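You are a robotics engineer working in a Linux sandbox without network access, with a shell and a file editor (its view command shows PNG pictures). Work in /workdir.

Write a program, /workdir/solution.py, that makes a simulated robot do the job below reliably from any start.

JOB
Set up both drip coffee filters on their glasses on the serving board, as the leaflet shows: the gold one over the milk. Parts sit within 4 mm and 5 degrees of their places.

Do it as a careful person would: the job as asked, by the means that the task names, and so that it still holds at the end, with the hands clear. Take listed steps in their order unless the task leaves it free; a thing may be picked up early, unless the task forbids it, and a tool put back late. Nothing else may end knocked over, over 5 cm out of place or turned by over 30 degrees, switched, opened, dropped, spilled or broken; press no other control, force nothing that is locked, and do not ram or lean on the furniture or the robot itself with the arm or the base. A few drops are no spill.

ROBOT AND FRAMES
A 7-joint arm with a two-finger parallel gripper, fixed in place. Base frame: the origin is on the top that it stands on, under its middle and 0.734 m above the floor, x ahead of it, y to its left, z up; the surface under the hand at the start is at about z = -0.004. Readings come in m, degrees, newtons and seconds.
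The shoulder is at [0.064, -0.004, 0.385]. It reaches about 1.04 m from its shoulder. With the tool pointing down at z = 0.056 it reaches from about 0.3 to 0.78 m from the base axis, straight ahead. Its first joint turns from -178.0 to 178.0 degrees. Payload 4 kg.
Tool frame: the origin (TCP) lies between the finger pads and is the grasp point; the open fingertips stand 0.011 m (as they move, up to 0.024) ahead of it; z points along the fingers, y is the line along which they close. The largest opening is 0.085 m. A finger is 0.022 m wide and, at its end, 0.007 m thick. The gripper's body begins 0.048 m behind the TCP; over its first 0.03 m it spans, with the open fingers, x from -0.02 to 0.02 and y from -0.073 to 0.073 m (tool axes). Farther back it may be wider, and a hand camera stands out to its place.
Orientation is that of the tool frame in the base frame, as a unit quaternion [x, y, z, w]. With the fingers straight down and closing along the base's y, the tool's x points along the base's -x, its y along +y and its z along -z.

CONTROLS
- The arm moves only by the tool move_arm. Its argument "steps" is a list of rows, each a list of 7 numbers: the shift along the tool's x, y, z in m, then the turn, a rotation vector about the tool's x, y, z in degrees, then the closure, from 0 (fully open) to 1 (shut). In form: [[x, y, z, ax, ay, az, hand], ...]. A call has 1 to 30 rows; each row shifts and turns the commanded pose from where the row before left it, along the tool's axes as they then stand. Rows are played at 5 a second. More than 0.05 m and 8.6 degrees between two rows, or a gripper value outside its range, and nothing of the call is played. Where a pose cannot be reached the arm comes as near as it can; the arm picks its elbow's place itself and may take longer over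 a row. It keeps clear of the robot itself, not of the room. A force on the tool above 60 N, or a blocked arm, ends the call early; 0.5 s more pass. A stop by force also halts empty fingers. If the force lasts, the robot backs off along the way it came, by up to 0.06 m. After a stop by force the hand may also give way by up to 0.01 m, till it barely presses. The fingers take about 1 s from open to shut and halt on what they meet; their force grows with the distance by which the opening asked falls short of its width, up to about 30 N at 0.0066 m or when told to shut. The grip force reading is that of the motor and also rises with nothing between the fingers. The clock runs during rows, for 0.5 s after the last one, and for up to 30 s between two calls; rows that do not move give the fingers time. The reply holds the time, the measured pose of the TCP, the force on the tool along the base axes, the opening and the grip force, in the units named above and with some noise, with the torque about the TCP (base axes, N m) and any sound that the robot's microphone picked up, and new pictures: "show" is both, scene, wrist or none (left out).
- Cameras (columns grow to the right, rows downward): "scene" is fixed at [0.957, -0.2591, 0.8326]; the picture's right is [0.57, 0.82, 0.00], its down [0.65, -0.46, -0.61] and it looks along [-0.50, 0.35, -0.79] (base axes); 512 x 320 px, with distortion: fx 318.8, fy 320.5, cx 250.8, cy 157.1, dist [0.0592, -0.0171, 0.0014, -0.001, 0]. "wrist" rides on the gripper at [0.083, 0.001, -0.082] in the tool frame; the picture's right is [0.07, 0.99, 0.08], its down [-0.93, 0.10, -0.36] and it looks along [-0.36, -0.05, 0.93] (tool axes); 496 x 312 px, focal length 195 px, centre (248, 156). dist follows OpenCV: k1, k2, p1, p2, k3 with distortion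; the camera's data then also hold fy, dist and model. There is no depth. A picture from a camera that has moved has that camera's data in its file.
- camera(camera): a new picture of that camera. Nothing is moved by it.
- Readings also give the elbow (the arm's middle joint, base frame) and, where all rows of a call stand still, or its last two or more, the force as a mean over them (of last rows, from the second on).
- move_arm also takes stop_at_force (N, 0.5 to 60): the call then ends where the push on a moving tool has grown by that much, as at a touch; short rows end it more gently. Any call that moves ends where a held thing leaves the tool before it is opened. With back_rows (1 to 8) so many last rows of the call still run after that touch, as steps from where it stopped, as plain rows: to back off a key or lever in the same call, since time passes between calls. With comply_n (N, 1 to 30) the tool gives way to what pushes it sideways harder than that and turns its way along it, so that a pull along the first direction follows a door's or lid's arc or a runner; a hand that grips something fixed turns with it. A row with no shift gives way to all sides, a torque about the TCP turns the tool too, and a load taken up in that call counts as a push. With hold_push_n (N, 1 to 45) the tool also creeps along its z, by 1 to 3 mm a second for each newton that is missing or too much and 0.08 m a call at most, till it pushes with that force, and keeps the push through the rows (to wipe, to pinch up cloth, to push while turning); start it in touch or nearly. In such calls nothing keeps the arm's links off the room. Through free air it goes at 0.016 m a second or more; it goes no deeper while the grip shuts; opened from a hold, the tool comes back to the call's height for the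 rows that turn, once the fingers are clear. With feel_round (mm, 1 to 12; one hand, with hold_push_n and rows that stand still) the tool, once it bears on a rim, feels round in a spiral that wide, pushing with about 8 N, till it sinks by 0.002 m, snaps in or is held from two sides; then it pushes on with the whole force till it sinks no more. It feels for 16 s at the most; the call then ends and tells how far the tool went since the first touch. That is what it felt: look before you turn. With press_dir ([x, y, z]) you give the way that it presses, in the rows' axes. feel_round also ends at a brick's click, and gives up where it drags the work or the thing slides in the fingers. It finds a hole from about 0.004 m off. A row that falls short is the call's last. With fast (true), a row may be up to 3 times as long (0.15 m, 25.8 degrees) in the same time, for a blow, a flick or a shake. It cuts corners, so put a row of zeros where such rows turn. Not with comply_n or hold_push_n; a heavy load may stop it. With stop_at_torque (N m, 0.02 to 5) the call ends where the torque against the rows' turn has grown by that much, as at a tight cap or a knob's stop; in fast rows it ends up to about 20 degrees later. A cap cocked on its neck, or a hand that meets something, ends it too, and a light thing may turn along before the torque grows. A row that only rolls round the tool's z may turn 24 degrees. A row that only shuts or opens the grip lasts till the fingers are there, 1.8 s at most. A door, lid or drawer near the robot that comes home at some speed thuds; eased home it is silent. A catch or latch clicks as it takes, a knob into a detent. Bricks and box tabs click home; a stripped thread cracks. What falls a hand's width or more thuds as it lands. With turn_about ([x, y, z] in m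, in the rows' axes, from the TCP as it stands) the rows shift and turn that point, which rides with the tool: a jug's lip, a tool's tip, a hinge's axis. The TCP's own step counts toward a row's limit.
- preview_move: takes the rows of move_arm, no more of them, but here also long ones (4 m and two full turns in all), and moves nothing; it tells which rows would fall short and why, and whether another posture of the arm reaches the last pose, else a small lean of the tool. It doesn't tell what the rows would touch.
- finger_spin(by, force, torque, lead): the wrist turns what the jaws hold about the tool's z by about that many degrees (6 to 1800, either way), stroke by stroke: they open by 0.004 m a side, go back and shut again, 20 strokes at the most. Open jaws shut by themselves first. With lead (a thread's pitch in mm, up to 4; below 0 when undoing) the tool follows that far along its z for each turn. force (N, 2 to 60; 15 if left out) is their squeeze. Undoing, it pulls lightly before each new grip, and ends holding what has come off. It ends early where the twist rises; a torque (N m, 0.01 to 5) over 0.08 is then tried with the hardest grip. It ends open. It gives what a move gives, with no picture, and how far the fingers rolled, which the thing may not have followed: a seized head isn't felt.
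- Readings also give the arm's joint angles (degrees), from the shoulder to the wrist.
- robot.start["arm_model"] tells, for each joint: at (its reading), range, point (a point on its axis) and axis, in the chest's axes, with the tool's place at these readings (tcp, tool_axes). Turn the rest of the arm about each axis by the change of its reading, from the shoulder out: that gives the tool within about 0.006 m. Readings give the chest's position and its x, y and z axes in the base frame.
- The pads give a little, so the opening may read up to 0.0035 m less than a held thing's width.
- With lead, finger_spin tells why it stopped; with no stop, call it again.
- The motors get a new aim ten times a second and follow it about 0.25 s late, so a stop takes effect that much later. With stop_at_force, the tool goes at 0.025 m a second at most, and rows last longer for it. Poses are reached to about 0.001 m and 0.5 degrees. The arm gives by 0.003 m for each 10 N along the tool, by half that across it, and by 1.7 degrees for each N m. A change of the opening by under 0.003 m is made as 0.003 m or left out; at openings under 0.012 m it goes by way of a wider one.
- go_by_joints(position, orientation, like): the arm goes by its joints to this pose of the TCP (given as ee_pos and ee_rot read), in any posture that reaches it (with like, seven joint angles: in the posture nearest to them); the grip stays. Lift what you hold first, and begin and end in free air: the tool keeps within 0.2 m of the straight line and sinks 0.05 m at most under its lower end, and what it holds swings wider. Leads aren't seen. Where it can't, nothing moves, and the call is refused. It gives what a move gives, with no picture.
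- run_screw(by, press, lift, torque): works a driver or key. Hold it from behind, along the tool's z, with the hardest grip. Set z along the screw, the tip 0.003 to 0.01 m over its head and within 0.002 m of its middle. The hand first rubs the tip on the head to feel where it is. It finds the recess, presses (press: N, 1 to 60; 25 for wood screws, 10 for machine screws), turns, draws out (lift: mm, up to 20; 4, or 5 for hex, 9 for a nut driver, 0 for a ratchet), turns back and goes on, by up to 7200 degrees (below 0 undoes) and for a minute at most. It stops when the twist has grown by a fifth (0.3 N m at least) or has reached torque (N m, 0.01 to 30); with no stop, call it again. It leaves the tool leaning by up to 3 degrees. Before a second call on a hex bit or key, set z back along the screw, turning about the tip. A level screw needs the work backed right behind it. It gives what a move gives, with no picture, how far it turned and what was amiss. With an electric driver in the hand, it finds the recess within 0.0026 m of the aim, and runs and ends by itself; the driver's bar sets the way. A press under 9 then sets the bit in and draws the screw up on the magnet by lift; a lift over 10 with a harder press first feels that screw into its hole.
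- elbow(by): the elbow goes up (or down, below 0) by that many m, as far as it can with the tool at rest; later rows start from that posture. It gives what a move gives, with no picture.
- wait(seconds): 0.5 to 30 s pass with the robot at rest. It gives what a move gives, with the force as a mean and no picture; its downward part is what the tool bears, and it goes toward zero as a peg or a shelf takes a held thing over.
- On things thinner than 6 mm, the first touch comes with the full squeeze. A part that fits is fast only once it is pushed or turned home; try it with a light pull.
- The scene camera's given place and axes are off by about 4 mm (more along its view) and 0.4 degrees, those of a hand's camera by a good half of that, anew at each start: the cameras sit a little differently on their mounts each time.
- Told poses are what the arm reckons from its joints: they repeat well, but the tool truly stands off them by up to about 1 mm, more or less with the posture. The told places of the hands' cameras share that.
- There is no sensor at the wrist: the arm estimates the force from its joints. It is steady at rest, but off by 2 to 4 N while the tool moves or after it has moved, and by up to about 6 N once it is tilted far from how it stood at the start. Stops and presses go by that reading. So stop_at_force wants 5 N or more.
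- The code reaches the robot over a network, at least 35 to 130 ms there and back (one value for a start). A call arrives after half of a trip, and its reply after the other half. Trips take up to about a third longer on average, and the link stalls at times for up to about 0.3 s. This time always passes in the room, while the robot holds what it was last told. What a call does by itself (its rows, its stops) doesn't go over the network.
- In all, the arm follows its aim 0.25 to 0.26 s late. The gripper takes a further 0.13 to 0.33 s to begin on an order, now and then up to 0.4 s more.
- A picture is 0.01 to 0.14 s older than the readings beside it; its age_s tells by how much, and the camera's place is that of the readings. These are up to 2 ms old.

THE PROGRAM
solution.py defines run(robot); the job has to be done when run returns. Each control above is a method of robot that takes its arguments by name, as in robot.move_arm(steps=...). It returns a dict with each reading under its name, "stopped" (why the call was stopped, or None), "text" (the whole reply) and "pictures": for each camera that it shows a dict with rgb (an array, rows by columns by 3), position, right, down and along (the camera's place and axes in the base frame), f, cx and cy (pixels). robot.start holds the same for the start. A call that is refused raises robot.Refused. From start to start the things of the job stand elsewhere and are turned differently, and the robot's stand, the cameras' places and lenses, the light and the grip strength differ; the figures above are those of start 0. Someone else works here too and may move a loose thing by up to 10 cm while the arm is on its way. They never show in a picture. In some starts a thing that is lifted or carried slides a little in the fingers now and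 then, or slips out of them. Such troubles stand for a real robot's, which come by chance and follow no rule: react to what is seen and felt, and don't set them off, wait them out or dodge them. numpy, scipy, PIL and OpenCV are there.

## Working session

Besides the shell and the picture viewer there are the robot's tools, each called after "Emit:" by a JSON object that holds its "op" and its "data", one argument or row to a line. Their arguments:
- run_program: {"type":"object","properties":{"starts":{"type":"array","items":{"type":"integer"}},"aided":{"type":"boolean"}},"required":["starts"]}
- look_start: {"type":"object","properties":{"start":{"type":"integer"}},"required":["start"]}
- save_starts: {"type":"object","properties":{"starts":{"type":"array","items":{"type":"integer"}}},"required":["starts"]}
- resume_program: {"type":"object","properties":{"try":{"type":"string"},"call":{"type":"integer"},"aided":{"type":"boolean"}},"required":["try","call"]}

Start 0 reads:
t: 0.0
ee_pos: [0.3873, 0.3524, 0.3327]
ee_rot: [0.0, 1.0, 0.0, 0.0]
ft_force: [0.0, 0.0, 0.0]
torque: [0.0, 0.0, 0.0]
gripper_width: 0.0853
grasp_force: 0.1
joint angles: [41.7, 27.2, -8.0, 85.1, 3.9, 68.0, 129.7]
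elbow: [0.206, 0.1229, 0.7601]
chest position: [-0.0, 0.0001, 0.3848]
chest axes: [[1.0, 0.0, 0.0], [0.0, 1.0, 0.0], [0.0, 0.0, 1.0]]
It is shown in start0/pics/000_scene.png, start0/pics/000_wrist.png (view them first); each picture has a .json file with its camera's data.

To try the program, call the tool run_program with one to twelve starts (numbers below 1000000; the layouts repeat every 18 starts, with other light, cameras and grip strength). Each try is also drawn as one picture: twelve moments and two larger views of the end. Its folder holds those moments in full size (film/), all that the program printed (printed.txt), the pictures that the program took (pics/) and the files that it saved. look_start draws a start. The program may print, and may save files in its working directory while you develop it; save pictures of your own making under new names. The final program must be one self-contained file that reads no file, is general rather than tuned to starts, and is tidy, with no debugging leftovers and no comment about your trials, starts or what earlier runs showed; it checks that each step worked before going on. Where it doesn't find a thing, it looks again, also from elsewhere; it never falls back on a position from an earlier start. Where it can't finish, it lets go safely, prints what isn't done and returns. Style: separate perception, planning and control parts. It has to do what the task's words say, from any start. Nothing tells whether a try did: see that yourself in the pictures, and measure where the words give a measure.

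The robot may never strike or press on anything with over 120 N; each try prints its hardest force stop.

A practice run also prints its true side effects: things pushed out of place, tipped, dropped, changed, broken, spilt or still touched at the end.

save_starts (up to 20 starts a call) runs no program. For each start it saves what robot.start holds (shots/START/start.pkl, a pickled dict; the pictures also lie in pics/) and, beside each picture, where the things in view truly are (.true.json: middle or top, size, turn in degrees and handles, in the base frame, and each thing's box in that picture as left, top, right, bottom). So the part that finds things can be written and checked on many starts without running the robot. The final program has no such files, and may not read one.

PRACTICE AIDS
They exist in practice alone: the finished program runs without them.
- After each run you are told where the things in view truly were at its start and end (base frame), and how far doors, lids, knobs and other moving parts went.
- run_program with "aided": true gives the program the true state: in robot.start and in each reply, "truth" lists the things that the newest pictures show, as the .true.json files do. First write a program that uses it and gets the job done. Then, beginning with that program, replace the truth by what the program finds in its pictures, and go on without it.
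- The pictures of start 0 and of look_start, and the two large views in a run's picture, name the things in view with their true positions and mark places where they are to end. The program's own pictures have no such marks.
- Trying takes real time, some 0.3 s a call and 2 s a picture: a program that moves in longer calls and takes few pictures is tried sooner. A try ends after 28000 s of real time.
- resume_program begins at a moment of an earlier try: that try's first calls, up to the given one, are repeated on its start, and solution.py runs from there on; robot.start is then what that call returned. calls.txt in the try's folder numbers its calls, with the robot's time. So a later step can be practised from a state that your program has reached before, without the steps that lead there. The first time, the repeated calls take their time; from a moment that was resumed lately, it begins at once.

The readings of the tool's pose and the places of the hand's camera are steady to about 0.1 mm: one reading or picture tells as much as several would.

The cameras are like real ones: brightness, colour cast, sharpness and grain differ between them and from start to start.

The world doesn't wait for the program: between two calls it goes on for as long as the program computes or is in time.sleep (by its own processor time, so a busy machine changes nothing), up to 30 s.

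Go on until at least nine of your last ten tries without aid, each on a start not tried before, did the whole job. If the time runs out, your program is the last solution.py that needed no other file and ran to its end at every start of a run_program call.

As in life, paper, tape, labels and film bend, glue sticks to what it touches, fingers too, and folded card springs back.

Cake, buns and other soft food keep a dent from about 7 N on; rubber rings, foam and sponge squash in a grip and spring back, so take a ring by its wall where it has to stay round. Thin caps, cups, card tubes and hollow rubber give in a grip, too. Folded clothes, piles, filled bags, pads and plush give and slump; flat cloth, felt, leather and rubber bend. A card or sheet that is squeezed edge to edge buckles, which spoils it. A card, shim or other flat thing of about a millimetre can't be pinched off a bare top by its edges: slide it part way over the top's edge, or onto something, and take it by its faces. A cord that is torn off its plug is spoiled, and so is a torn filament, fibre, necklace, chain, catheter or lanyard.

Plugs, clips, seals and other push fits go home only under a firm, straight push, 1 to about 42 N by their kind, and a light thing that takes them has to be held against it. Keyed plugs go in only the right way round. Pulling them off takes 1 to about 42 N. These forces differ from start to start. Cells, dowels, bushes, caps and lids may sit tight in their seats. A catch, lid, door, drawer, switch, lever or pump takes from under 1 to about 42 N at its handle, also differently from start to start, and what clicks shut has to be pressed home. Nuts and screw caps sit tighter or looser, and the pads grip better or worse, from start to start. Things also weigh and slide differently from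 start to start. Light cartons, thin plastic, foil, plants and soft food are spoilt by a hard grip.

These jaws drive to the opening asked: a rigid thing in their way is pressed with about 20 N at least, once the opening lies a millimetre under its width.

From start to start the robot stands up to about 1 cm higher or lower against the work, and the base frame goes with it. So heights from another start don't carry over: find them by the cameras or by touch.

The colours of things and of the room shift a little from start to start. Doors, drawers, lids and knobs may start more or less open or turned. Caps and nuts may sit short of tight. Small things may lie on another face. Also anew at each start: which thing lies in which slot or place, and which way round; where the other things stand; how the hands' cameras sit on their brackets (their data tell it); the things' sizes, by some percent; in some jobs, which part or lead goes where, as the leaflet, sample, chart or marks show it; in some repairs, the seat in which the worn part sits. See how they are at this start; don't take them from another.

```bash
cd /workdir; ls -laR . | head -50; cat start0/pics/*.json; nproc; python3 -c "import cv2, numpy, scipy; print(cv2.__version__, numpy.__version__, scipy.__version__)"
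```

```text
.:
total 16
drwxr-xr-x  4 agent agent 4096 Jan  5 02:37 .
drwxr-xr-x 22 root  root  4096 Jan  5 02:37 ..
drwxr-xr-x  2 agent agent 4096 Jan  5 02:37 pics
drwxr-xr-x  3 agent agent 4096 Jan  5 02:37 start0

./pics:
total 8
drwxr-xr-x 2 agent agent 4096 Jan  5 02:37 .
drwxr-xr-x 4 agent agent 4096 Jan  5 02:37 ..

./start0:
total 12
drwxr-xr-x 3 agent agent 4096 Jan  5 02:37 .
drwxr-xr-x 4 agent agent 4096 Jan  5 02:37 ..
drwxr-xr-x 2 agent agent 4096 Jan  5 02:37 pics

./start0/pics:
total 488
drwxr-xr-x 2 agent agent   4096 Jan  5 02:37 .
drwxr-xr-x 3 agent agent   4096 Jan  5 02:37 ..
-rw-r--r-- 1 agent agent    275 Jan  1  1970 000_scene.json
-rw-r--r-- 1 agent agent 256008 Jan  1  1970 000_scene.png
-rw-r--r-- 1 agent agent    198 Jan  1  1970 000_wrist.json
-rw-r--r-- 1 agent agent 224326 Jan  1  1970 000_wrist.png
{"position": [0.957, -0.2591, 0.8326], "right": [0.5731, 0.8195, 0.0], "down": [0.6512, -0.4554, -0.6071], "along": [-0.4975, 0.3479, -0.7946], "f": 318.8, "cx": 250.8, "cy": 157.1, "fy": 320.5, "dist": [0.0592, -0.0171, 0.0014, -0.001, 0], "model": "radial", "age_s": 0.028}{"position": [0.3059, 0.3526, 0.4148], "right": [-0.0722, 0.9943, -0.0784], "down": [0.929, 0.0957, 0.3573], "along": [0.3628, -0.047, -0.9307], "f": 194.8, "cx": 248.0, "cy": 156.0, "age_s": 0.046}2
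4.12.0 2.3.5 1.16.1
```

View /workdir/start0/pics/000_scene.png

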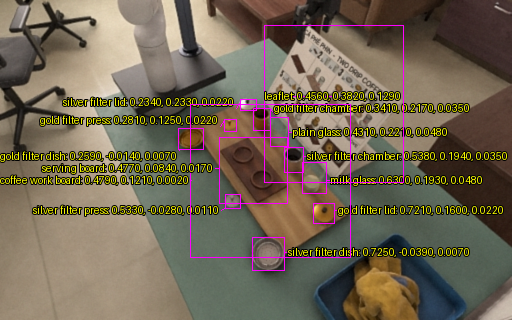

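View /workdir/start0/pics/000_wrist.png

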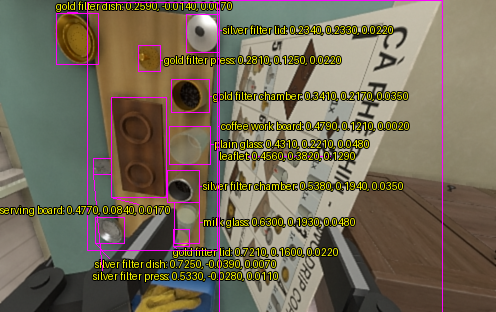

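Emit:
{"op": "save_starts", "data": {
  "starts": [0,1,2,3,4,5,6,7,8,9,10,11,12,13,14,15,16,17]
}}

```text
shots/0: start.pkl, pics/000_scene.true.json, pics/000_wrist.true.json
shots/1: start.pkl, pics/000_scene.true.json, pics/000_wrist.true.json
shots/2: start.pkl, pics/000_scene.true.json, pics/000_wrist.true.json
shots/3: start.pkl, pics/000_scene.true.json, pics/000_wrist.true.json
shots/4: start.pkl, pics/000_scene.true.json, pics/000_wrist.true.json
shots/5: start.pkl, pics/000_scene.true.json, pics/000_wrist.true.json
shots/6: start.pkl, pics/000_scene.true.json, pics/000_wrist.true.json
shots/7: start.pkl, pics/000_scene.true.json, pics/000_wrist.true.json
shots/8: start.pkl, pics/000_scene.true.json, pics/000_wrist.true.json
shots/9: start.pkl, pics/000_scene.true.json, pics/000_wrist.true.json
shots/10: start.pkl, pics/000_scene.true.json, pics/000_wrist.true.json
shots/11: start.pkl, pics/000_scene.true.json, pics/000_wrist.true.json
shots/12: start.pkl, pics/000_scene.true.json, pics/000_wrist.true.json
shots/13: start.pkl, pics/000_scene.true.json, pics/000_wrist.true.json
shots/14: start.pkl, pics/000_scene.true.json, pics/000_wrist.true.json
shots/15: start.pkl, pics/000_scene.true.json, pics/000_wrist.true.json
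shots/16: start.pkl, pics/000_scene.true.json, pics/000_wrist.true.json
shots/17: start.pkl, pics/000_scene.true.json, pics/000_wrist.true.json
```

```bash
cd /workdir; ls shots/0/pics; cat shots/0/pics/000_scene.true.json; echo; python3 -c "
import pickle
d=pickle.load(open('shots/0/start.pkl','rb'))
for k,v in d.items():
    if k=='pictures':
        for c,p in v.items():
            print(c,{a:(b.shape if a=='rgb' else b) for a,b in p.items()})
    else: print(k,v)
"
```

```text
000_scene.json
000_scene.png
000_scene.true.json
000_wrist.json
000_wrist.png
000_wrist.true.json
{"time_s": 0.0, "things": [{"name": "milk glass", "centre": [0.63, 0.193, 0.048], "size": [0.061, 0.059, 0.082], "yaw": -47.0, "tilt": 0, "foot_top_z": [0.008, 0.089], "box": [302, 162, 326, 193]}, {"name": "gold filter dish", "centre": [0.259, -0.014, 0.007], "size": [0.084, 0.081, 0.017], "yaw": -6.0, "tilt": 6, "foot_top_z": [-0.006, 0.02], "box": [178, 128, 203, 149]}, {"name": "gold filter chamber", "centre": [0.341, 0.217, 0.035], "size": [0.056, 0.054, 0.056], "yaw": 27.0, "tilt": 0, "foot_top_z": [0.008, 0.063], "box": [253, 108, 270, 130]}, {"name": "gold filter press", "centre": [0.281, 0.125, 0.022], "size": [0.044, 0.044, 0.029], "yaw": 21.0, "tilt": 0, "foot_top_z": [0.008, 0.036], "box": [224, 119, 236, 131]}, {"name": "gold filter lid", "centre": [0.721, 0.16, 0.022], "size": [0.059, 0.059, 0.028], "yaw": -54.0, "tilt": 0, "foot_top_z": [0.008, 0.035], "box": [313, 203, 334, 223]}, {"name": "plain glass", "centre": [0.431, 0.221, 0.048], "size": [0.061, 0.059, 0.082], "yaw": 89.0, "tilt": 0, "foot_top_z": [0.008, 0.089], "box": [270, 117, 288, 146]}, {"name": "silver filter dish", "centre": [0.725, -0.039, 0.007], "size": [0.084, 0.081, 0.017], "yaw": 128.0, "tilt": 6, "foot_top_z":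 [-0.007, 0.022], "box": [252, 237, 284, 270]}, {"name": "silver filter chamber", "centre": [0.538, 0.194, 0.035], "size": [0.056, 0.054, 0.056], "yaw": -90.0, "tilt": 0, "foot_top_z": [0.008, 0.063], "box": [284, 147, 303, 172]}, {"name": "silver filter press", "centre": [0.533, -0.028, 0.011], "size": [0.044, 0.044, 0.029], "yaw": -80.0, "tilt": 0, "foot_top_z": [-0.004, 0.025], "box": [225, 194, 240, 208]}, {"name": "silver filter lid", "centre": [0.234, 0.233, 0.022], "size": [0.059, 0.059, 0.028], "yaw": -155.0, "tilt": 0, "foot_top_z": [0.008, 0.035], "box": [240, 99, 256, 110]}, {"name": "leaflet", "centre": [0.456, 0.382, 0.129], "size": [0.42, 0.193, 0.265], "yaw": -5.0, "tilt": 0, "foot_top_z": [-0.004, 0.262], "box": [264, 25, 403, 182]}, {"name": "coffee work board", "centre": [0.479, 0.121, 0.002], "size": [0.555, 0.241, 0.011], "yaw": -3.0, "tilt": 0, "foot_top_z": [-0.004, 0.008], "box": [190, 104, 350, 257]}, {"name": "serving board", "centre": [0.477, 0.084, 0.017], "size": [0.229, 0.109, 0.018], "yaw": -3.0, "tilt": 0, "foot_top_z": [0.008, 0.025], "box": [219, 137, 287, 203]}]}
stopped None
text t: 0.0
ee_pos: [0.3873, 0.3524, 0.3327]
ee_rot: [0.0, 1.0, 0.0, 0.0]
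ft_force: [0.0, 0.0, 0.0]
torque: [0.0, 0.0, 0.0]
gripper_width: 0.0853
grasp_force: 0.1
joint angles: [41.7, 27.2, -8.0, 85.1, 3.9, 68.0, 129.7]
elbow: [0.206, 0.1229, 0.7601]
chest position: [-0.0, 0.0001, 0.3848]
chest axes: [[1.0, 0.0, 0.0], [0.0, 1.0, 0.0], [0.0, 0.0, 1.0]]
t 0.0
ee_pos [0.3873, 0.3524, 0.3327]
ee_rot [0.0, 1.0, 0.0, 0.0]
ft_force [0.0, 0.0, 0.0]
torque [0.0, 0.0, 0.0]
gripper_width 0.0853
grasp_force 0.1
joint angles [41.7, 27.2, -8.0, 85.1, 3.9, 68.0, 129.7]
elbow [0.206, 0.1229, 0.7601]
chest position [-0.0, 0.0001, 0.3848]
chest axes [[1.0, 0.0, 0.0], [0.0, 1.0, 0.0], [0.0, 0.0, 1.0]]
scene {'position': array([ 0.957 , -0.2591,  0.8326]), 'right': array([0.5731, 0.8195, 0.    ]), 'down': array([ 0.6512, -0.4554, -0.6071]), 'along': array([-0.4975,  0.3479, -0.7946]), 'f': 318.8, 'cx': 250.8, 'cy': 157.1, 'fy': 320.5, 'dist': array([ 0.0592, -0.0171,  0.0014, -0.001 ,  0.    ]), 'model': 'radial', 'age_s': 0.028, 'rgb': (320, 512, 3)}
wrist {'position': array([0.3059, 0.3526, 0.4148]), 'right': array([-0.0722,  0.9943, -0.0784]), 'down': array([0.929 , 0.0957, 0.3573]), 'along': array([ 0.3628, -0.047 , -0.9307]), 'f': 194.8, 'cx': 248.0, 'cy': 156.0, 'age_s': 0.046, 'rgb': (312, 496, 3)}
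arm_model {'at': [41.75, 27.16, -8.01, 85.08, 3.92, 67.99, 129.67], 'range': [[-175.0, 175.0], [-126.0, 126.0], [-175.0, 175.0], [2.0, 145.0], [-175.0, 175.0], [-117.0, 117.0], [-175.0, 175.0]], 'point': [[0.06, 0.0, -0.1283], [0.0636, -0.004, 0.0], [0.1395, 0.0552, 0.1872], [0.2063, 0.1233, 0.3748], [0.3248, 0.2763, 0.2972], [0.3874, 0.3521, 0.2576], [0.3873, 0.3523, 0.0901]], 'axis': [[0.0, 0.0, 1.0], [-0.6659, 0.7461, 0.0], [-0.3406, -0.304, -0.8897], [-0.7519, 0.6562, 0.0636], [-0.5916, -0.7142, 0.3741], [-0.77, 0.638, 0.0001], [-0.0004, -0.0007, 1.0]], 'slides': [False, False, False, False, False, False, False], 'tcp': [0.3874, 0.3524, -0.0519], 'tool_axes': [[-1.0, -0.0005, -0.0004], [-0.0005, 1.0, 0.0007], [0.0004, 0.0007, -1.0]]}
```

```bash
cd /workdir; mkdir -p my; python3 -c "
import pickle,cv2,numpy as np
d=pickle.load(open('shots/0/start.pkl','rb'))
for c in ['scene','wrist']:
    cv2.imwrite(f'my/s0_{c}.png',cv2.resize(d['pictures'][c]['rgb'][...,::-1],None,fx=3,fy=3,interpolation=cv2.INTER_CUBIC))
"
```

```text
(no output)
```

View /workdir/my/s0_scene.png

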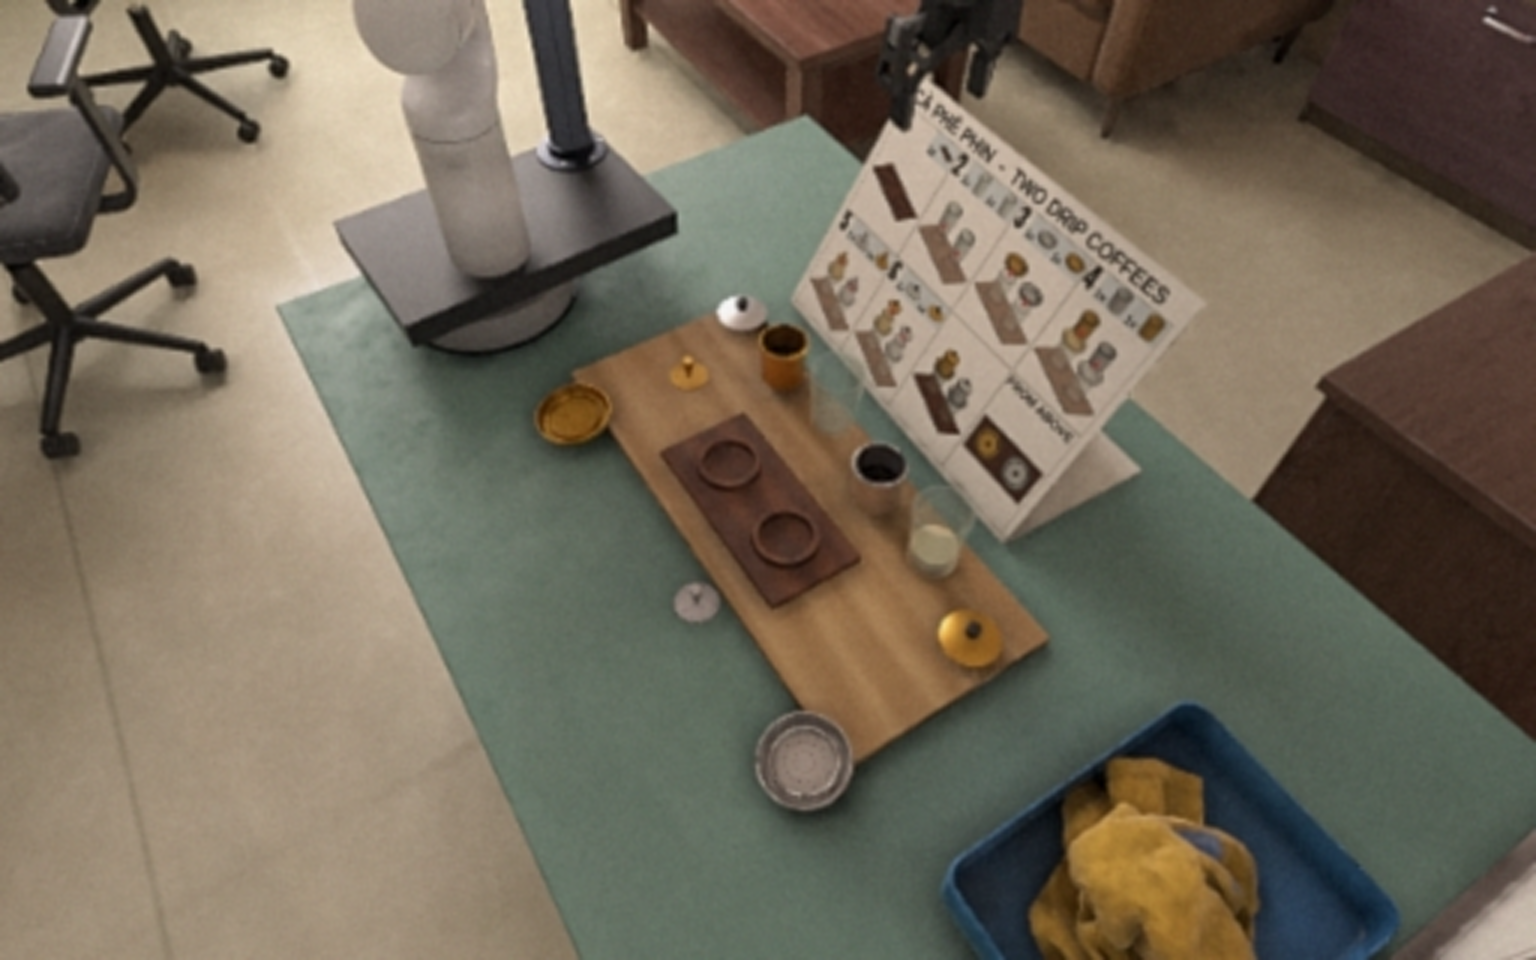

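View /workdir/my/s0_wrist.png

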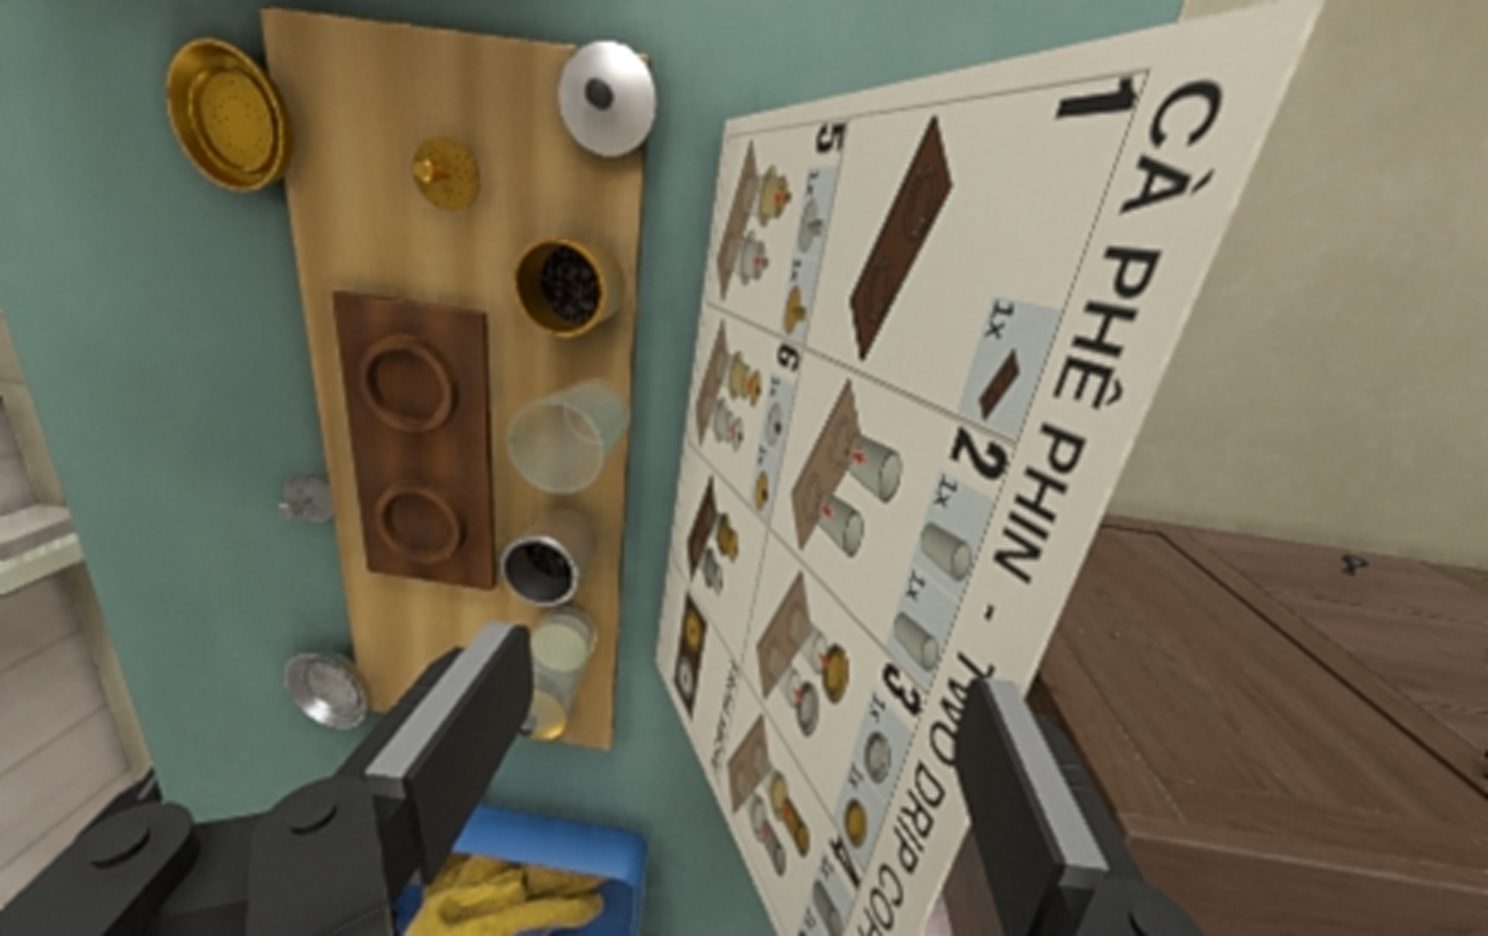

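```bash
cd /workdir; python3 -c "
import pickle,cv2,numpy as np,json
for c in ['scene','wrist']:
  for g in range(2):
    ims=[]
    for s in range(g*9,g*9+9):
        d=pickle.load(open(f'shots/{s}/start.pkl','rb'))
        im=d['pictures'][c]['rgb'][...,::-1].copy()
        print(s,c,im.shape) if c=='scene' else None
        im=cv2.resize(im,(640,400),interpolation=cv2.INTER_CUBIC)
        cv2.putText(im,str(s),(5,20),0,0.7,(0,0,255),2)
        ims.append(im)
    cv2.imwrite(f'my/all_{c}{g}.png',np.vstack([np.hstack(ims[i*3:i*3+3]) for i in range(3)]))
for s in range(18):
    d=pickle.load(open(f'shots/{s}/start.pkl','rb'))
    print(s,d['ee_pos'],d['ee_rot'],d['pictures']['scene']['position'],d['pictures']['scene']['f'],d['pictures']['wrist']['f'],np.round(d['pictures']['wrist']['position']-d['ee_pos'],3),d['pictures']['wrist']['along'], d['pictures']['wrist'].get('dist'))
"
```

```text
0 scene (320, 512, 3)
1 scene (320, 512, 3)
2 scene (320, 512, 3)
3 scene (320, 512, 3)
4 scene (320, 512, 3)
5 scene (320, 512, 3)
6 scene (320, 512, 3)
7 scene (320, 512, 3)
8 scene (320, 512, 3)
9 scene (320, 512, 3)
10 scene (320, 512, 3)
11 scene (320, 512, 3)
12 scene (320, 512, 3)
13 scene (320, 512, 3)
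14 scene (320, 512, 3)
15 scene (320, 512, 3)
16 scene (320, 512, 3)
17 scene (320, 512, 3)
0 [0.3873, 0.3524, 0.3327] [0.0, 1.0, 0.0, 0.0] [ 0.957  -0.2591  0.8326] 318.8 194.8 [-0.081  0.     0.082] [ 0.3628 -0.047  -0.9307] None
1 [0.4603, 0.0072, 0.3384] [0.001, 1.0, 0.001, 0.001] [ 0.8806 -0.2325  0.7705] 352.6 195.9 [-0.075 -0.005  0.083] [ 0.3676  0.0411 -0.9291] None
2 [0.508, -0.0862, 0.3498] [-0.001, 1.0, 0.0, 0.0] [ 1.1406 -0.419   1.03  ] 436.2 179.9 [-0.078 -0.002  0.083] [ 0.4337 -0.0091 -0.901 ] None
3 [0.3258, 0.368, 0.3018] [0.0, 1.0, 0.001, 0.001] [ 0.9223 -0.0317  0.8609] 337.1 180.5 [-0.079 -0.006  0.086] [ 0.3966  0.0183 -0.9178] None
4 [0.5223, -0.1318, 0.2585] [0.0, 1.0, 0.0, 0.0] [ 0.8511 -0.2529  0.9067] 340.0 182.7 [-0.083  0.005  0.084] [ 0.4883 -0.0123 -0.8726] None
5 [0.3147, 0.3345, 0.3505] [-0.001, 1.0, -0.001, -0.001] [1.1095 0.0983 0.803 ] 322.8 165.4 [-0.083  0.005  0.086] [ 0.4624 -0.0049 -0.8866] None
6 [0.507, -0.1962, 0.3175] [0.0, 1.0, 0.0, 0.0] [1.038  0.3865 0.415 ] 440.6 167.0 [-0.076 -0.005  0.084] [ 0.4641 -0.0357 -0.885 ] None
7 [-0.1324, -0.4402, 0.2485] [0.0, 1.0, 0.0, 0.0] [-0.1295 -0.857   0.8782] 371.6 185.3 [-0.081  0.002  0.084] [ 0.3523 -0.0484 -0.9347] None
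8 [0.4307, 0.1128, 0.3365] [-0.001, 1.0, 0.001, 0.0] [ 1.3746 -0.799   1.5578] 436.2 166.7 [-0.081  0.004  0.08 ] [ 0.4481  0.0514 -0.8925] None
9 [0.5422, 0.0418, 0.3372] [0.0, 1.0, 0.001, 0.001] [-0.0338 -0.0599  0.8263] 422.2 172.9 [-0.078  0.005  0.081] [ 0.3814 -0.0603 -0.9224] None
10 [0.2614, 0.3292, 0.2462] [0.001, 1.0, 0.0, 0.0] [ 0.0564 -0.2896  0.8616] 422.9 197.7 [-0.075 -0.     0.083] [ 0.455   0.0346 -0.8898] None
11 [0.5191, -0.1596, 0.3055] [-0.001, 1.0, -0.001, -0.001] [ 0.9693 -0.2192  0.791 ] 405.3 196.6 [-0.081 -0.004  0.083] [ 0.3662 -0.0166 -0.9304] None
12 [0.4025, -0.1821, 0.2598] [0.001, 1.0, 0.0, 0.0] [ 0.9258 -0.2659  0.833 ] 392.2 168.2 [-0.075  0.004  0.081] [ 0.4505 -0.0238 -0.8925] None
13 [0.5326, 0.1562, 0.2938] [0.0, 1.0, 0.0, 0.001] [ 0.4952 -0.7908  0.8365] 326.6 160.0 [-0.084  0.     0.085] [ 0.4041 -0.0426 -0.9137] None
14 [0.5361, 0.0855, 0.3208] [0.0, 1.0, 0.0, 0.0] [-0.064  -0.0402  0.8346] 374.1 161.8 [-0.078 -0.005  0.082] [ 0.366  -0.0169 -0.9304] None
15 [0.2336, 0.381, 0.2792] [0.0, 1.0, 0.0, 0.0] [ 0.3861 -0.3607  0.8874] 379.6 171.7 [-0.079  0.     0.083] [ 0.489   0.0045 -0.8722] None
16 [0.3133, 0.396, 0.3509] [0.0, 1.0, 0.0, 0.0] [-0.1803 -0.0428  0.6944] 427.6 183.1 [-0.075  0.004  0.086] [ 0.4644 -0.0083 -0.8856] None
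17 [0.3524, 0.4132, 0.3326] [0.0, 1.0, 0.0, 0.0] [ 0.8716 -0.2608  0.8244] 327.9 198.0 [-0.074 -0.002  0.08 ] [ 0.4167 -0.0691 -0.9064] None
```

View /workdir/my/all_scene0.png

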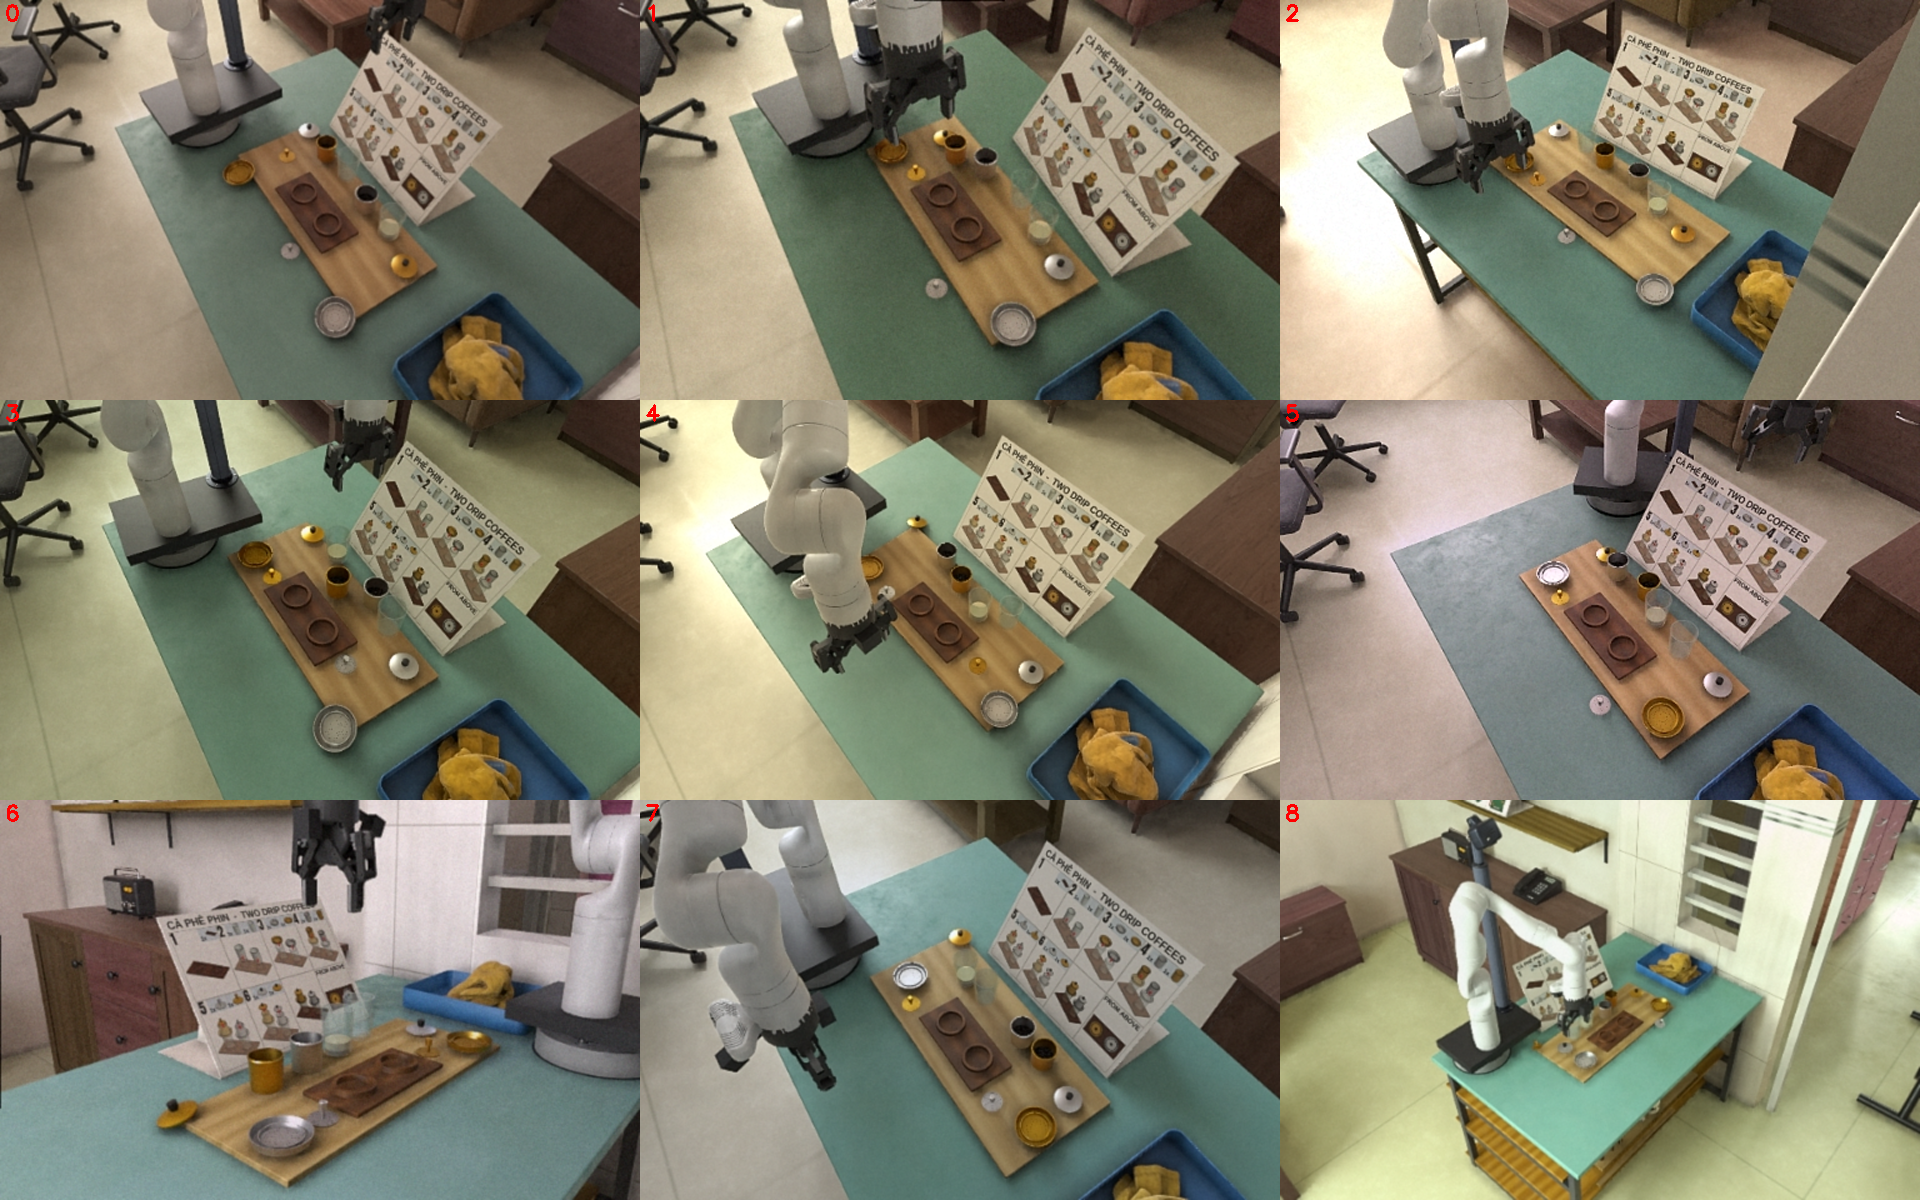

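View /workdir/my/all_scene1.png

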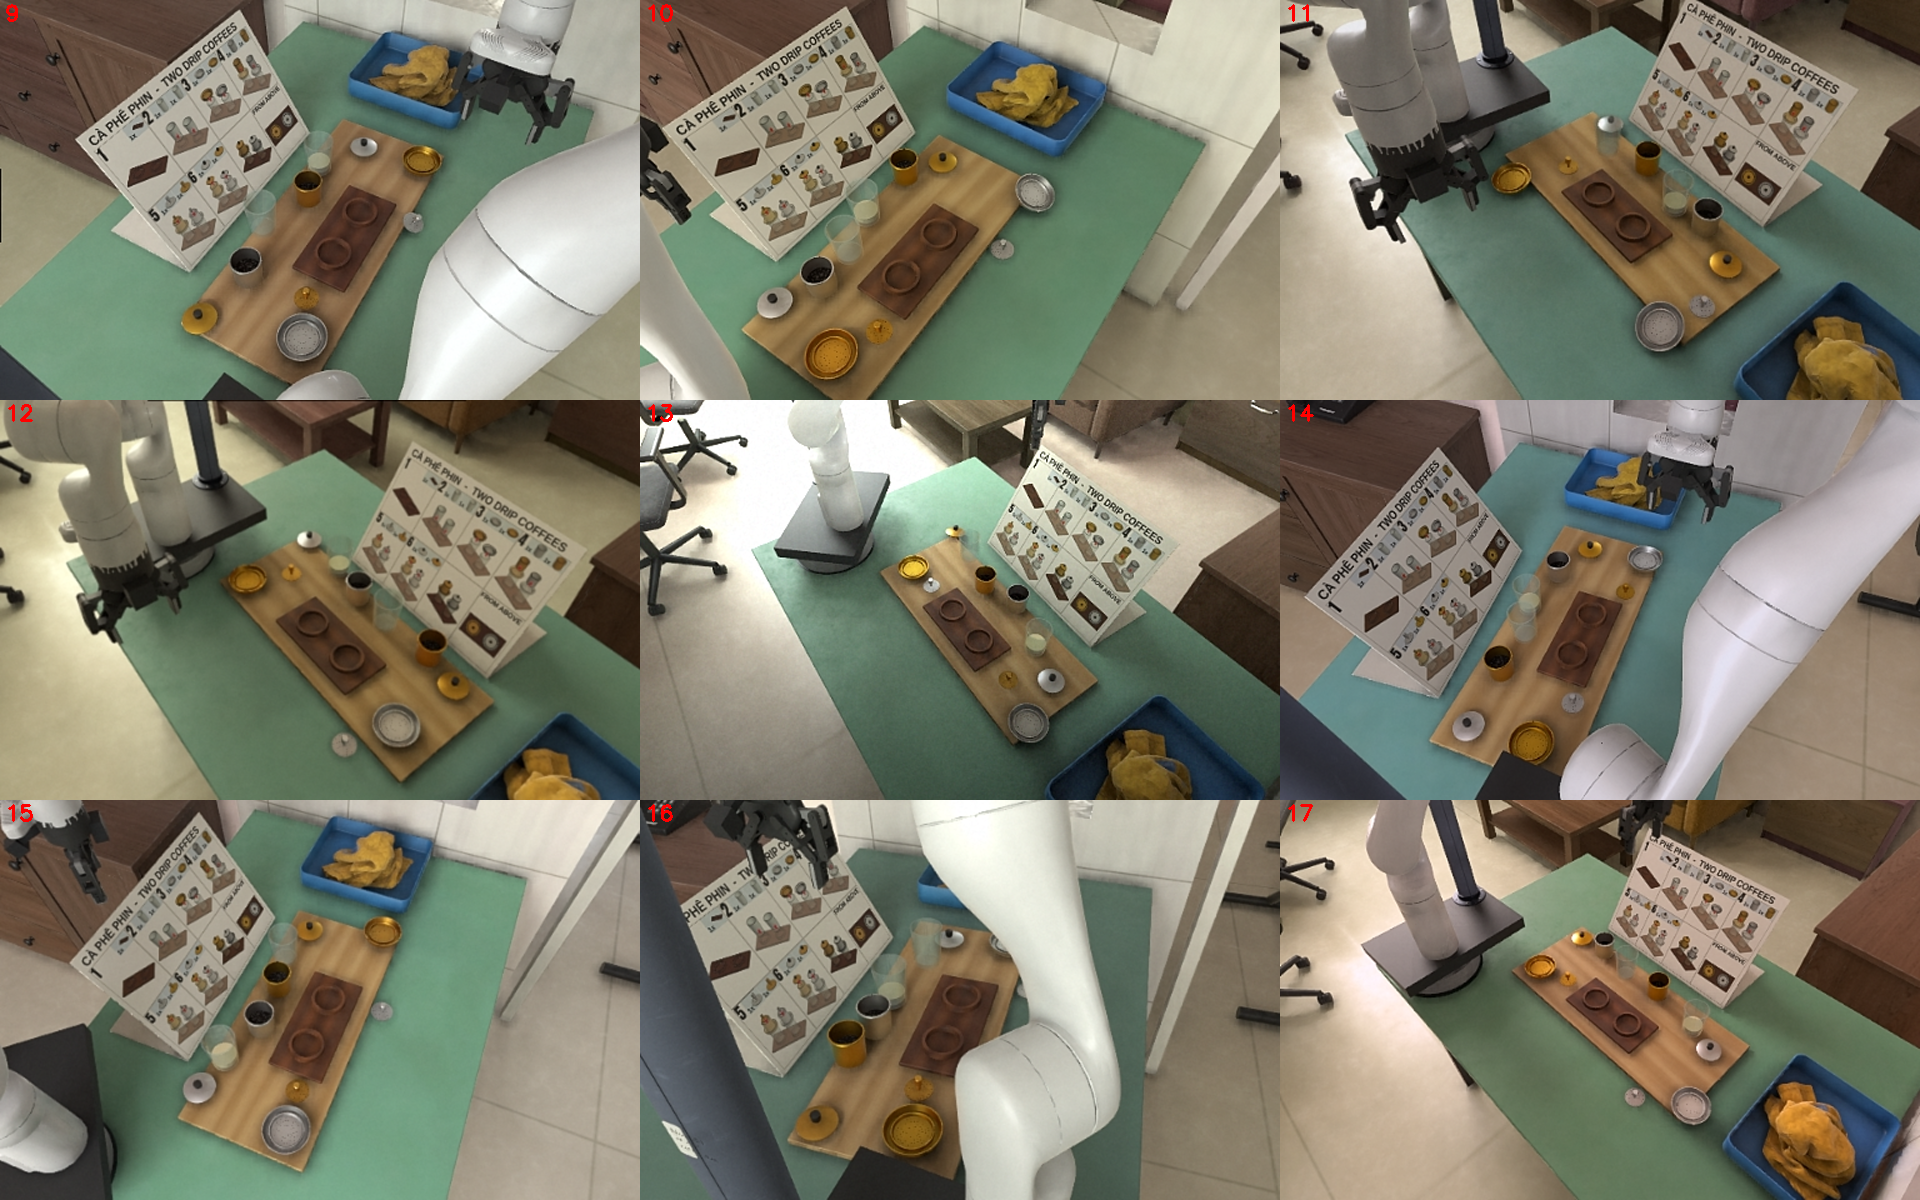

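```bash
cd /workdir; python3 -c "
import pickle,cv2,numpy as np,json
for s in range(18):
    T={}
    for c in ['scene','wrist']:
        for t in json.load(open(f'shots/{s}/pics/000_{c}.true.json'))['things']: T[t['name']]=t
    print('---',s)
    for n,t in T.items():
        ex={k:v for k,v in t.items() if k not in('name','centre','size','yaw','tilt','foot_top_z','box')}
        print(f'{n.replace(\"filter \",\"\")[:14]:14s}',*t['centre'],'|',*[int(round(x*1000)) for x in t['size']],'|',int(t['yaw']),t['tilt'],'|',*[int(round(x*1000)) for x in t['foot_top_z']],ex or '') if s<4 or s in(6,7) or n in('serving board','leaflet') or t['tilt']>0 else None
"
```

```text
--- 0
milk glass     0.63 0.193 0.048 | 61 59 82 | -47 0 | 8 89 
gold dish      0.259 -0.014 0.007 | 84 81 17 | -6 6 | -6 20 
gold chamber   0.341 0.217 0.035 | 56 54 56 | 27 0 | 8 63 
gold press     0.281 0.125 0.022 | 44 44 29 | 21 0 | 8 36 
gold lid       0.721 0.16 0.022 | 59 59 28 | -54 0 | 8 35 
plain glass    0.431 0.221 0.048 | 61 59 82 | 89 0 | 8 89 
silver dish    0.725 -0.039 0.007 | 84 81 17 | 128 6 | -7 22 
silver chamber 0.538 0.194 0.035 | 56 54 56 | -90 0 | 8 63 
silver press   0.533 -0.028 0.011 | 44 44 29 | -80 0 | -4 25 
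silver lid     0.234 0.233 0.022 | 59 59 28 | -155 0 | 8 35 
leaflet        0.456 0.382 0.129 | 420 193 265 | -5 0 | -4 262 
coffee work bo 0.479 0.121 0.002 | 555 241 11 | -3 0 | -4 8 
serving board  0.477 0.084 0.017 | 229 109 18 | -3 0 | 8 25 
--- 1
milk glass     0.57 0.198 0.043 | 57 56 77 | -85 0 | 5 82 
gold dish      0.188 0.073 0.013 | 79 77 16 | 100 0 | 5 21 
gold chamber   0.289 0.189 0.031 | 53 51 53 | -85 0 | 5 57 
gold press     0.278 0.085 0.018 | 42 42 27 | 136 0 | 5 32 
gold lid       0.225 0.204 0.018 | 56 56 26 | 17 0 | 5 31 
plain glass    0.481 0.225 0.043 | 57 56 77 | -13 0 | 5 82 
silver dish    0.686 0.027 0.013 | 79 77 16 | -17 0 | 5 21 
silver chamber 0.366 0.217 0.031 | 53 51 53 | -103 0 | 5 57 
silver press   0.54 -0.038 0.006 | 42 42 27 | 25 0 | -7 20 
silver lid     0.65 0.177 0.018 | 56 56 26 | 30 0 | 5 31 
serving board  0.423 0.088 0.013 | 217 104 17 | -6 0 | 5 21 
coffee work bo 0.426 0.125 -0.001 | 557 245 12 | -6 0 | -7 5 
--- 2
milk glass     0.561 0.299 0.048 | 58 57 78 | -11 0 | 9 88 
gold dish      0.195 0.145 0.017 | 80 78 16 | 167 0 | 9 26 
gold chamber   0.349 0.317 0.036 | 53 52 53 | 95 0 | 9 63 
gold press     0.277 0.142 0.023 | 42 42 28 | 178 0 | 9 37 
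gold lid       0.659 0.285 0.023 | 56 56 27 | 144 0 | 9 36 
plain glass    0.273 0.32 0.048 | 58 57 78 | -54 0 | 9 88 
silver dish    0.725 0.116 0.017 | 80 78 16 | 115 0 | 9 26 
silver chamber 0.466 0.327 0.036 | 53 52 53 | -126 0 | 9 63 
silver press   0.468 0.081 0.012 | 42 42 28 | -77 0 | -2 26 
silver lid     0.163 0.309 0.023 | 56 56 27 | 141 0 | 9 36 
serving board  0.431 0.192 0.018 | 219 105 17 | 2 0 | 9 27 
--- 3
milk glass     0.272 0.362 0.053 | 66 64 88 | 136 0 | 9 98 
gold dish      0.18 0.167 0.018 | 91 88 18 | 61 0 | 9 28 
gold chamber   0.371 0.309 0.039 | 60 59 60 | -31 0 | 9 70 
gold press     0.261 0.178 0.025 | 48 48 31 | -39 0 | 9 40 
gold lid       0.172 0.339 0.024 | 64 64 30 | -132 0 | 9 39 
plain glass    0.524 0.363 0.053 | 66 64 88 | -28 0 | 9 98 
silver dish    0.681 0.14 0.016 | 91 88 18 | -174 23 | -10 42 
silver chamber 0.442 0.374 0.039 | 60 59 60 | 27 0 | 9 70 
silver press   0.563 0.228 0.025 | 48 48 31 | -56 0 | 9 40 
silver lid     0.626 0.34 0.024 | 64 64 30 | -9 0 | 9 39 
leaflet        0.425 0.525 0.13 | 420 193 265 | 2 0 | -3 262 
coffee work bo 0.406 0.249 0.003 | 566 251 12 | 5 0 | -3 9 
serving board  0.41 0.211 0.019 | 248 119 19 | 5 0 | 9 29 
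--- 4
gold lid       0.172 0.279 0.013 | 56 56 26 | 130 17 | -9 35 
serving board  0.451 0.094 0.014 | 217 104 17 | -2 0 | 6 23 
--- 5
leaflet        0.345 0.262 0.125 | 420 193 265 | 46 0 | -7 258 
--- 6
milk glass     0.371 -0.33 0.053 | 64 62 86 | 104 0 | 10 96 
gold dish      0.173 -0.17 0.019 | 88 86 18 | 67 0 | 10 28 
gold chamber   0.559 -0.297 0.04 | 59 57 59 | 38 0 | 10 69 
gold press     0.253 -0.206 0.026 | 46 46 30 | 156 0 | 10 41 
gold lid       0.712 -0.313 0.021 | 62 62 29 | -96 20 | -6 49 
plain glass    0.288 -0.355 0.053 | 64 62 86 | -112 0 | 10 96 
silver dish    0.644 -0.148 0.019 | 88 86 18 | 132 0 | 10 28 
silver chamber 0.463 -0.31 0.04 | 59 57 59 | -2 0 | 10 69 
silver press   0.562 -0.156 0.026 | 46 46 30 | -153 0 | 10 41 
silver lid     0.178 -0.283 0.025 | 62 62 29 | 160 0 | 10 40 
serving board  0.411 -0.19 0.02 | 241 115 19 | -174 0 | 10 29 
coffee work bo 0.415 -0.228 0.005 | 577 247 11 | -174 0 | -1 10 
leaflet        0.388 -0.511 0.132 | 420 193 265 | -174 0 | -1 265 
--- 7
milk glass     0.25 -0.293 0.046 | 57 56 77 | 125 0 | 8 85 
gold dish      0.145 -0.667 0.016 | 78 76 16 | -170 0 | 8 24 
gold chamber   0.252 -0.565 0.034 | 52 51 52 | 73 0 | 8 60 
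gold press     0.108 -0.278 0.022 | 41 41 27 | -147 0 | 8 35 
gold lid       0.315 -0.178 0.021 | 55 55 26 | -90 0 | 8 34 
plain glass    0.254 -0.366 0.046 | 57 56 77 | 47 0 | 8 85 
silver dish    0.146 -0.215 0.016 | 78 76 16 | 70 0 | 8 24 
silver chamber 0.25 -0.498 0.034 | 52 51 52 | 125 0 | 8 60 
silver press   0.112 -0.575 0.022 | 41 41 27 | 174 0 | 8 35 
silver lid     0.235 -0.662 0.021 | 55 55 26 | -93 0 | 8 34 
serving board  0.146 -0.431 0.017 | 215 103 17 | -93 0 | 8 25 
coffee work bo 0.186 -0.433 0.002 | 555 257 11 | -93 0 | -3 8 
--- 8
gold press     0.139 0.164 0.019 | 45 45 30 | -27 21 | -6 43 
silver press   0.425 0.605 0.018 | 45 45 30 | -145 17 | -5 41 
--- 9
silver press   0.569 0.138 0.019 | 43 43 28 | -174 21 | -2 40 
serving board  0.469 0.232 0.018 | 224 107 18 | 5 0 | 10 27 
--- 10
silver dish    0.729 -0.079 0.01 | 85 83 17 | -120 20 | -17 38 
leaflet        0.569 0.353 0.127 | 420 193 265 | -6 0 | -6 259 
serving board  0.485 0.043 0.014 | 234 112 18 | -5 0 | 5 23 
--- 11
gold dish      0.239 0.048 0.01 | 83 81 17 | 154 6 | -4 24 
silver dish    0.689 0.096 0.015 | 83 81 17 | -63 20 | -11 41 
--- 12
serving board  0.467 0.127 0.019 | 231 111 18 | 0 0 | 10 28 
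--- 13
gold lid       0.341 0.091 0.017 | 57 57 27 | -121 17 | -7 41 
leaflet        0.648 -0.027 0.131 | 420 193 265 | -49 0 | -2 263 
--- 14
serving board  0.427 0.223 0.014 | 224 107 18 | 3 0 | 5 23 
--- 15
leaflet        0.348 0.342 0.126 | 420 193 265 | 47 0 | -7 259 
--- 16
leaflet        0.446 0.546 0.132 | 420 193 265 | 2 0 | -1 264 
serving board  0.452 0.228 0.02 | 243 116 19 | 6 0 | 11 30 
--- 17
leaflet        0.45 0.51 0.123 | 420 193 265 | -3 0 | -9 256 
serving board  0.463 0.194 0.011 | 224 107 18 | -3 0 | 2 20 
```

Emit:
{"op": "look_start", "data": {
  "start": 6
}}

```text
t: 0.0
ee_pos: [0.507, -0.1962, 0.3175]
ee_rot: [0.0, 1.0, 0.0, 0.0]
ft_force: [0.0, 0.0, 0.0]
torque: [0.0, 0.0, 0.0]
gripper_width: 0.0853
grasp_force: 0.1
joint angles: [-0.3, 31.4, 37.8, 86.5, -20.0, 68.9, -138.7]
elbow: [0.2828, -0.0081, 0.7421]
chest position: [0.0, -0.0001, 0.3848]
chest axes: [[1.0, -0.0003, 0.0], [0.0003, 1.0, 0.0], [0.0, 0.0, 1.0]]
pictures: runs/002_start6/pics/000_scene.png, runs/002_start6/pics/000_wrist.png
```

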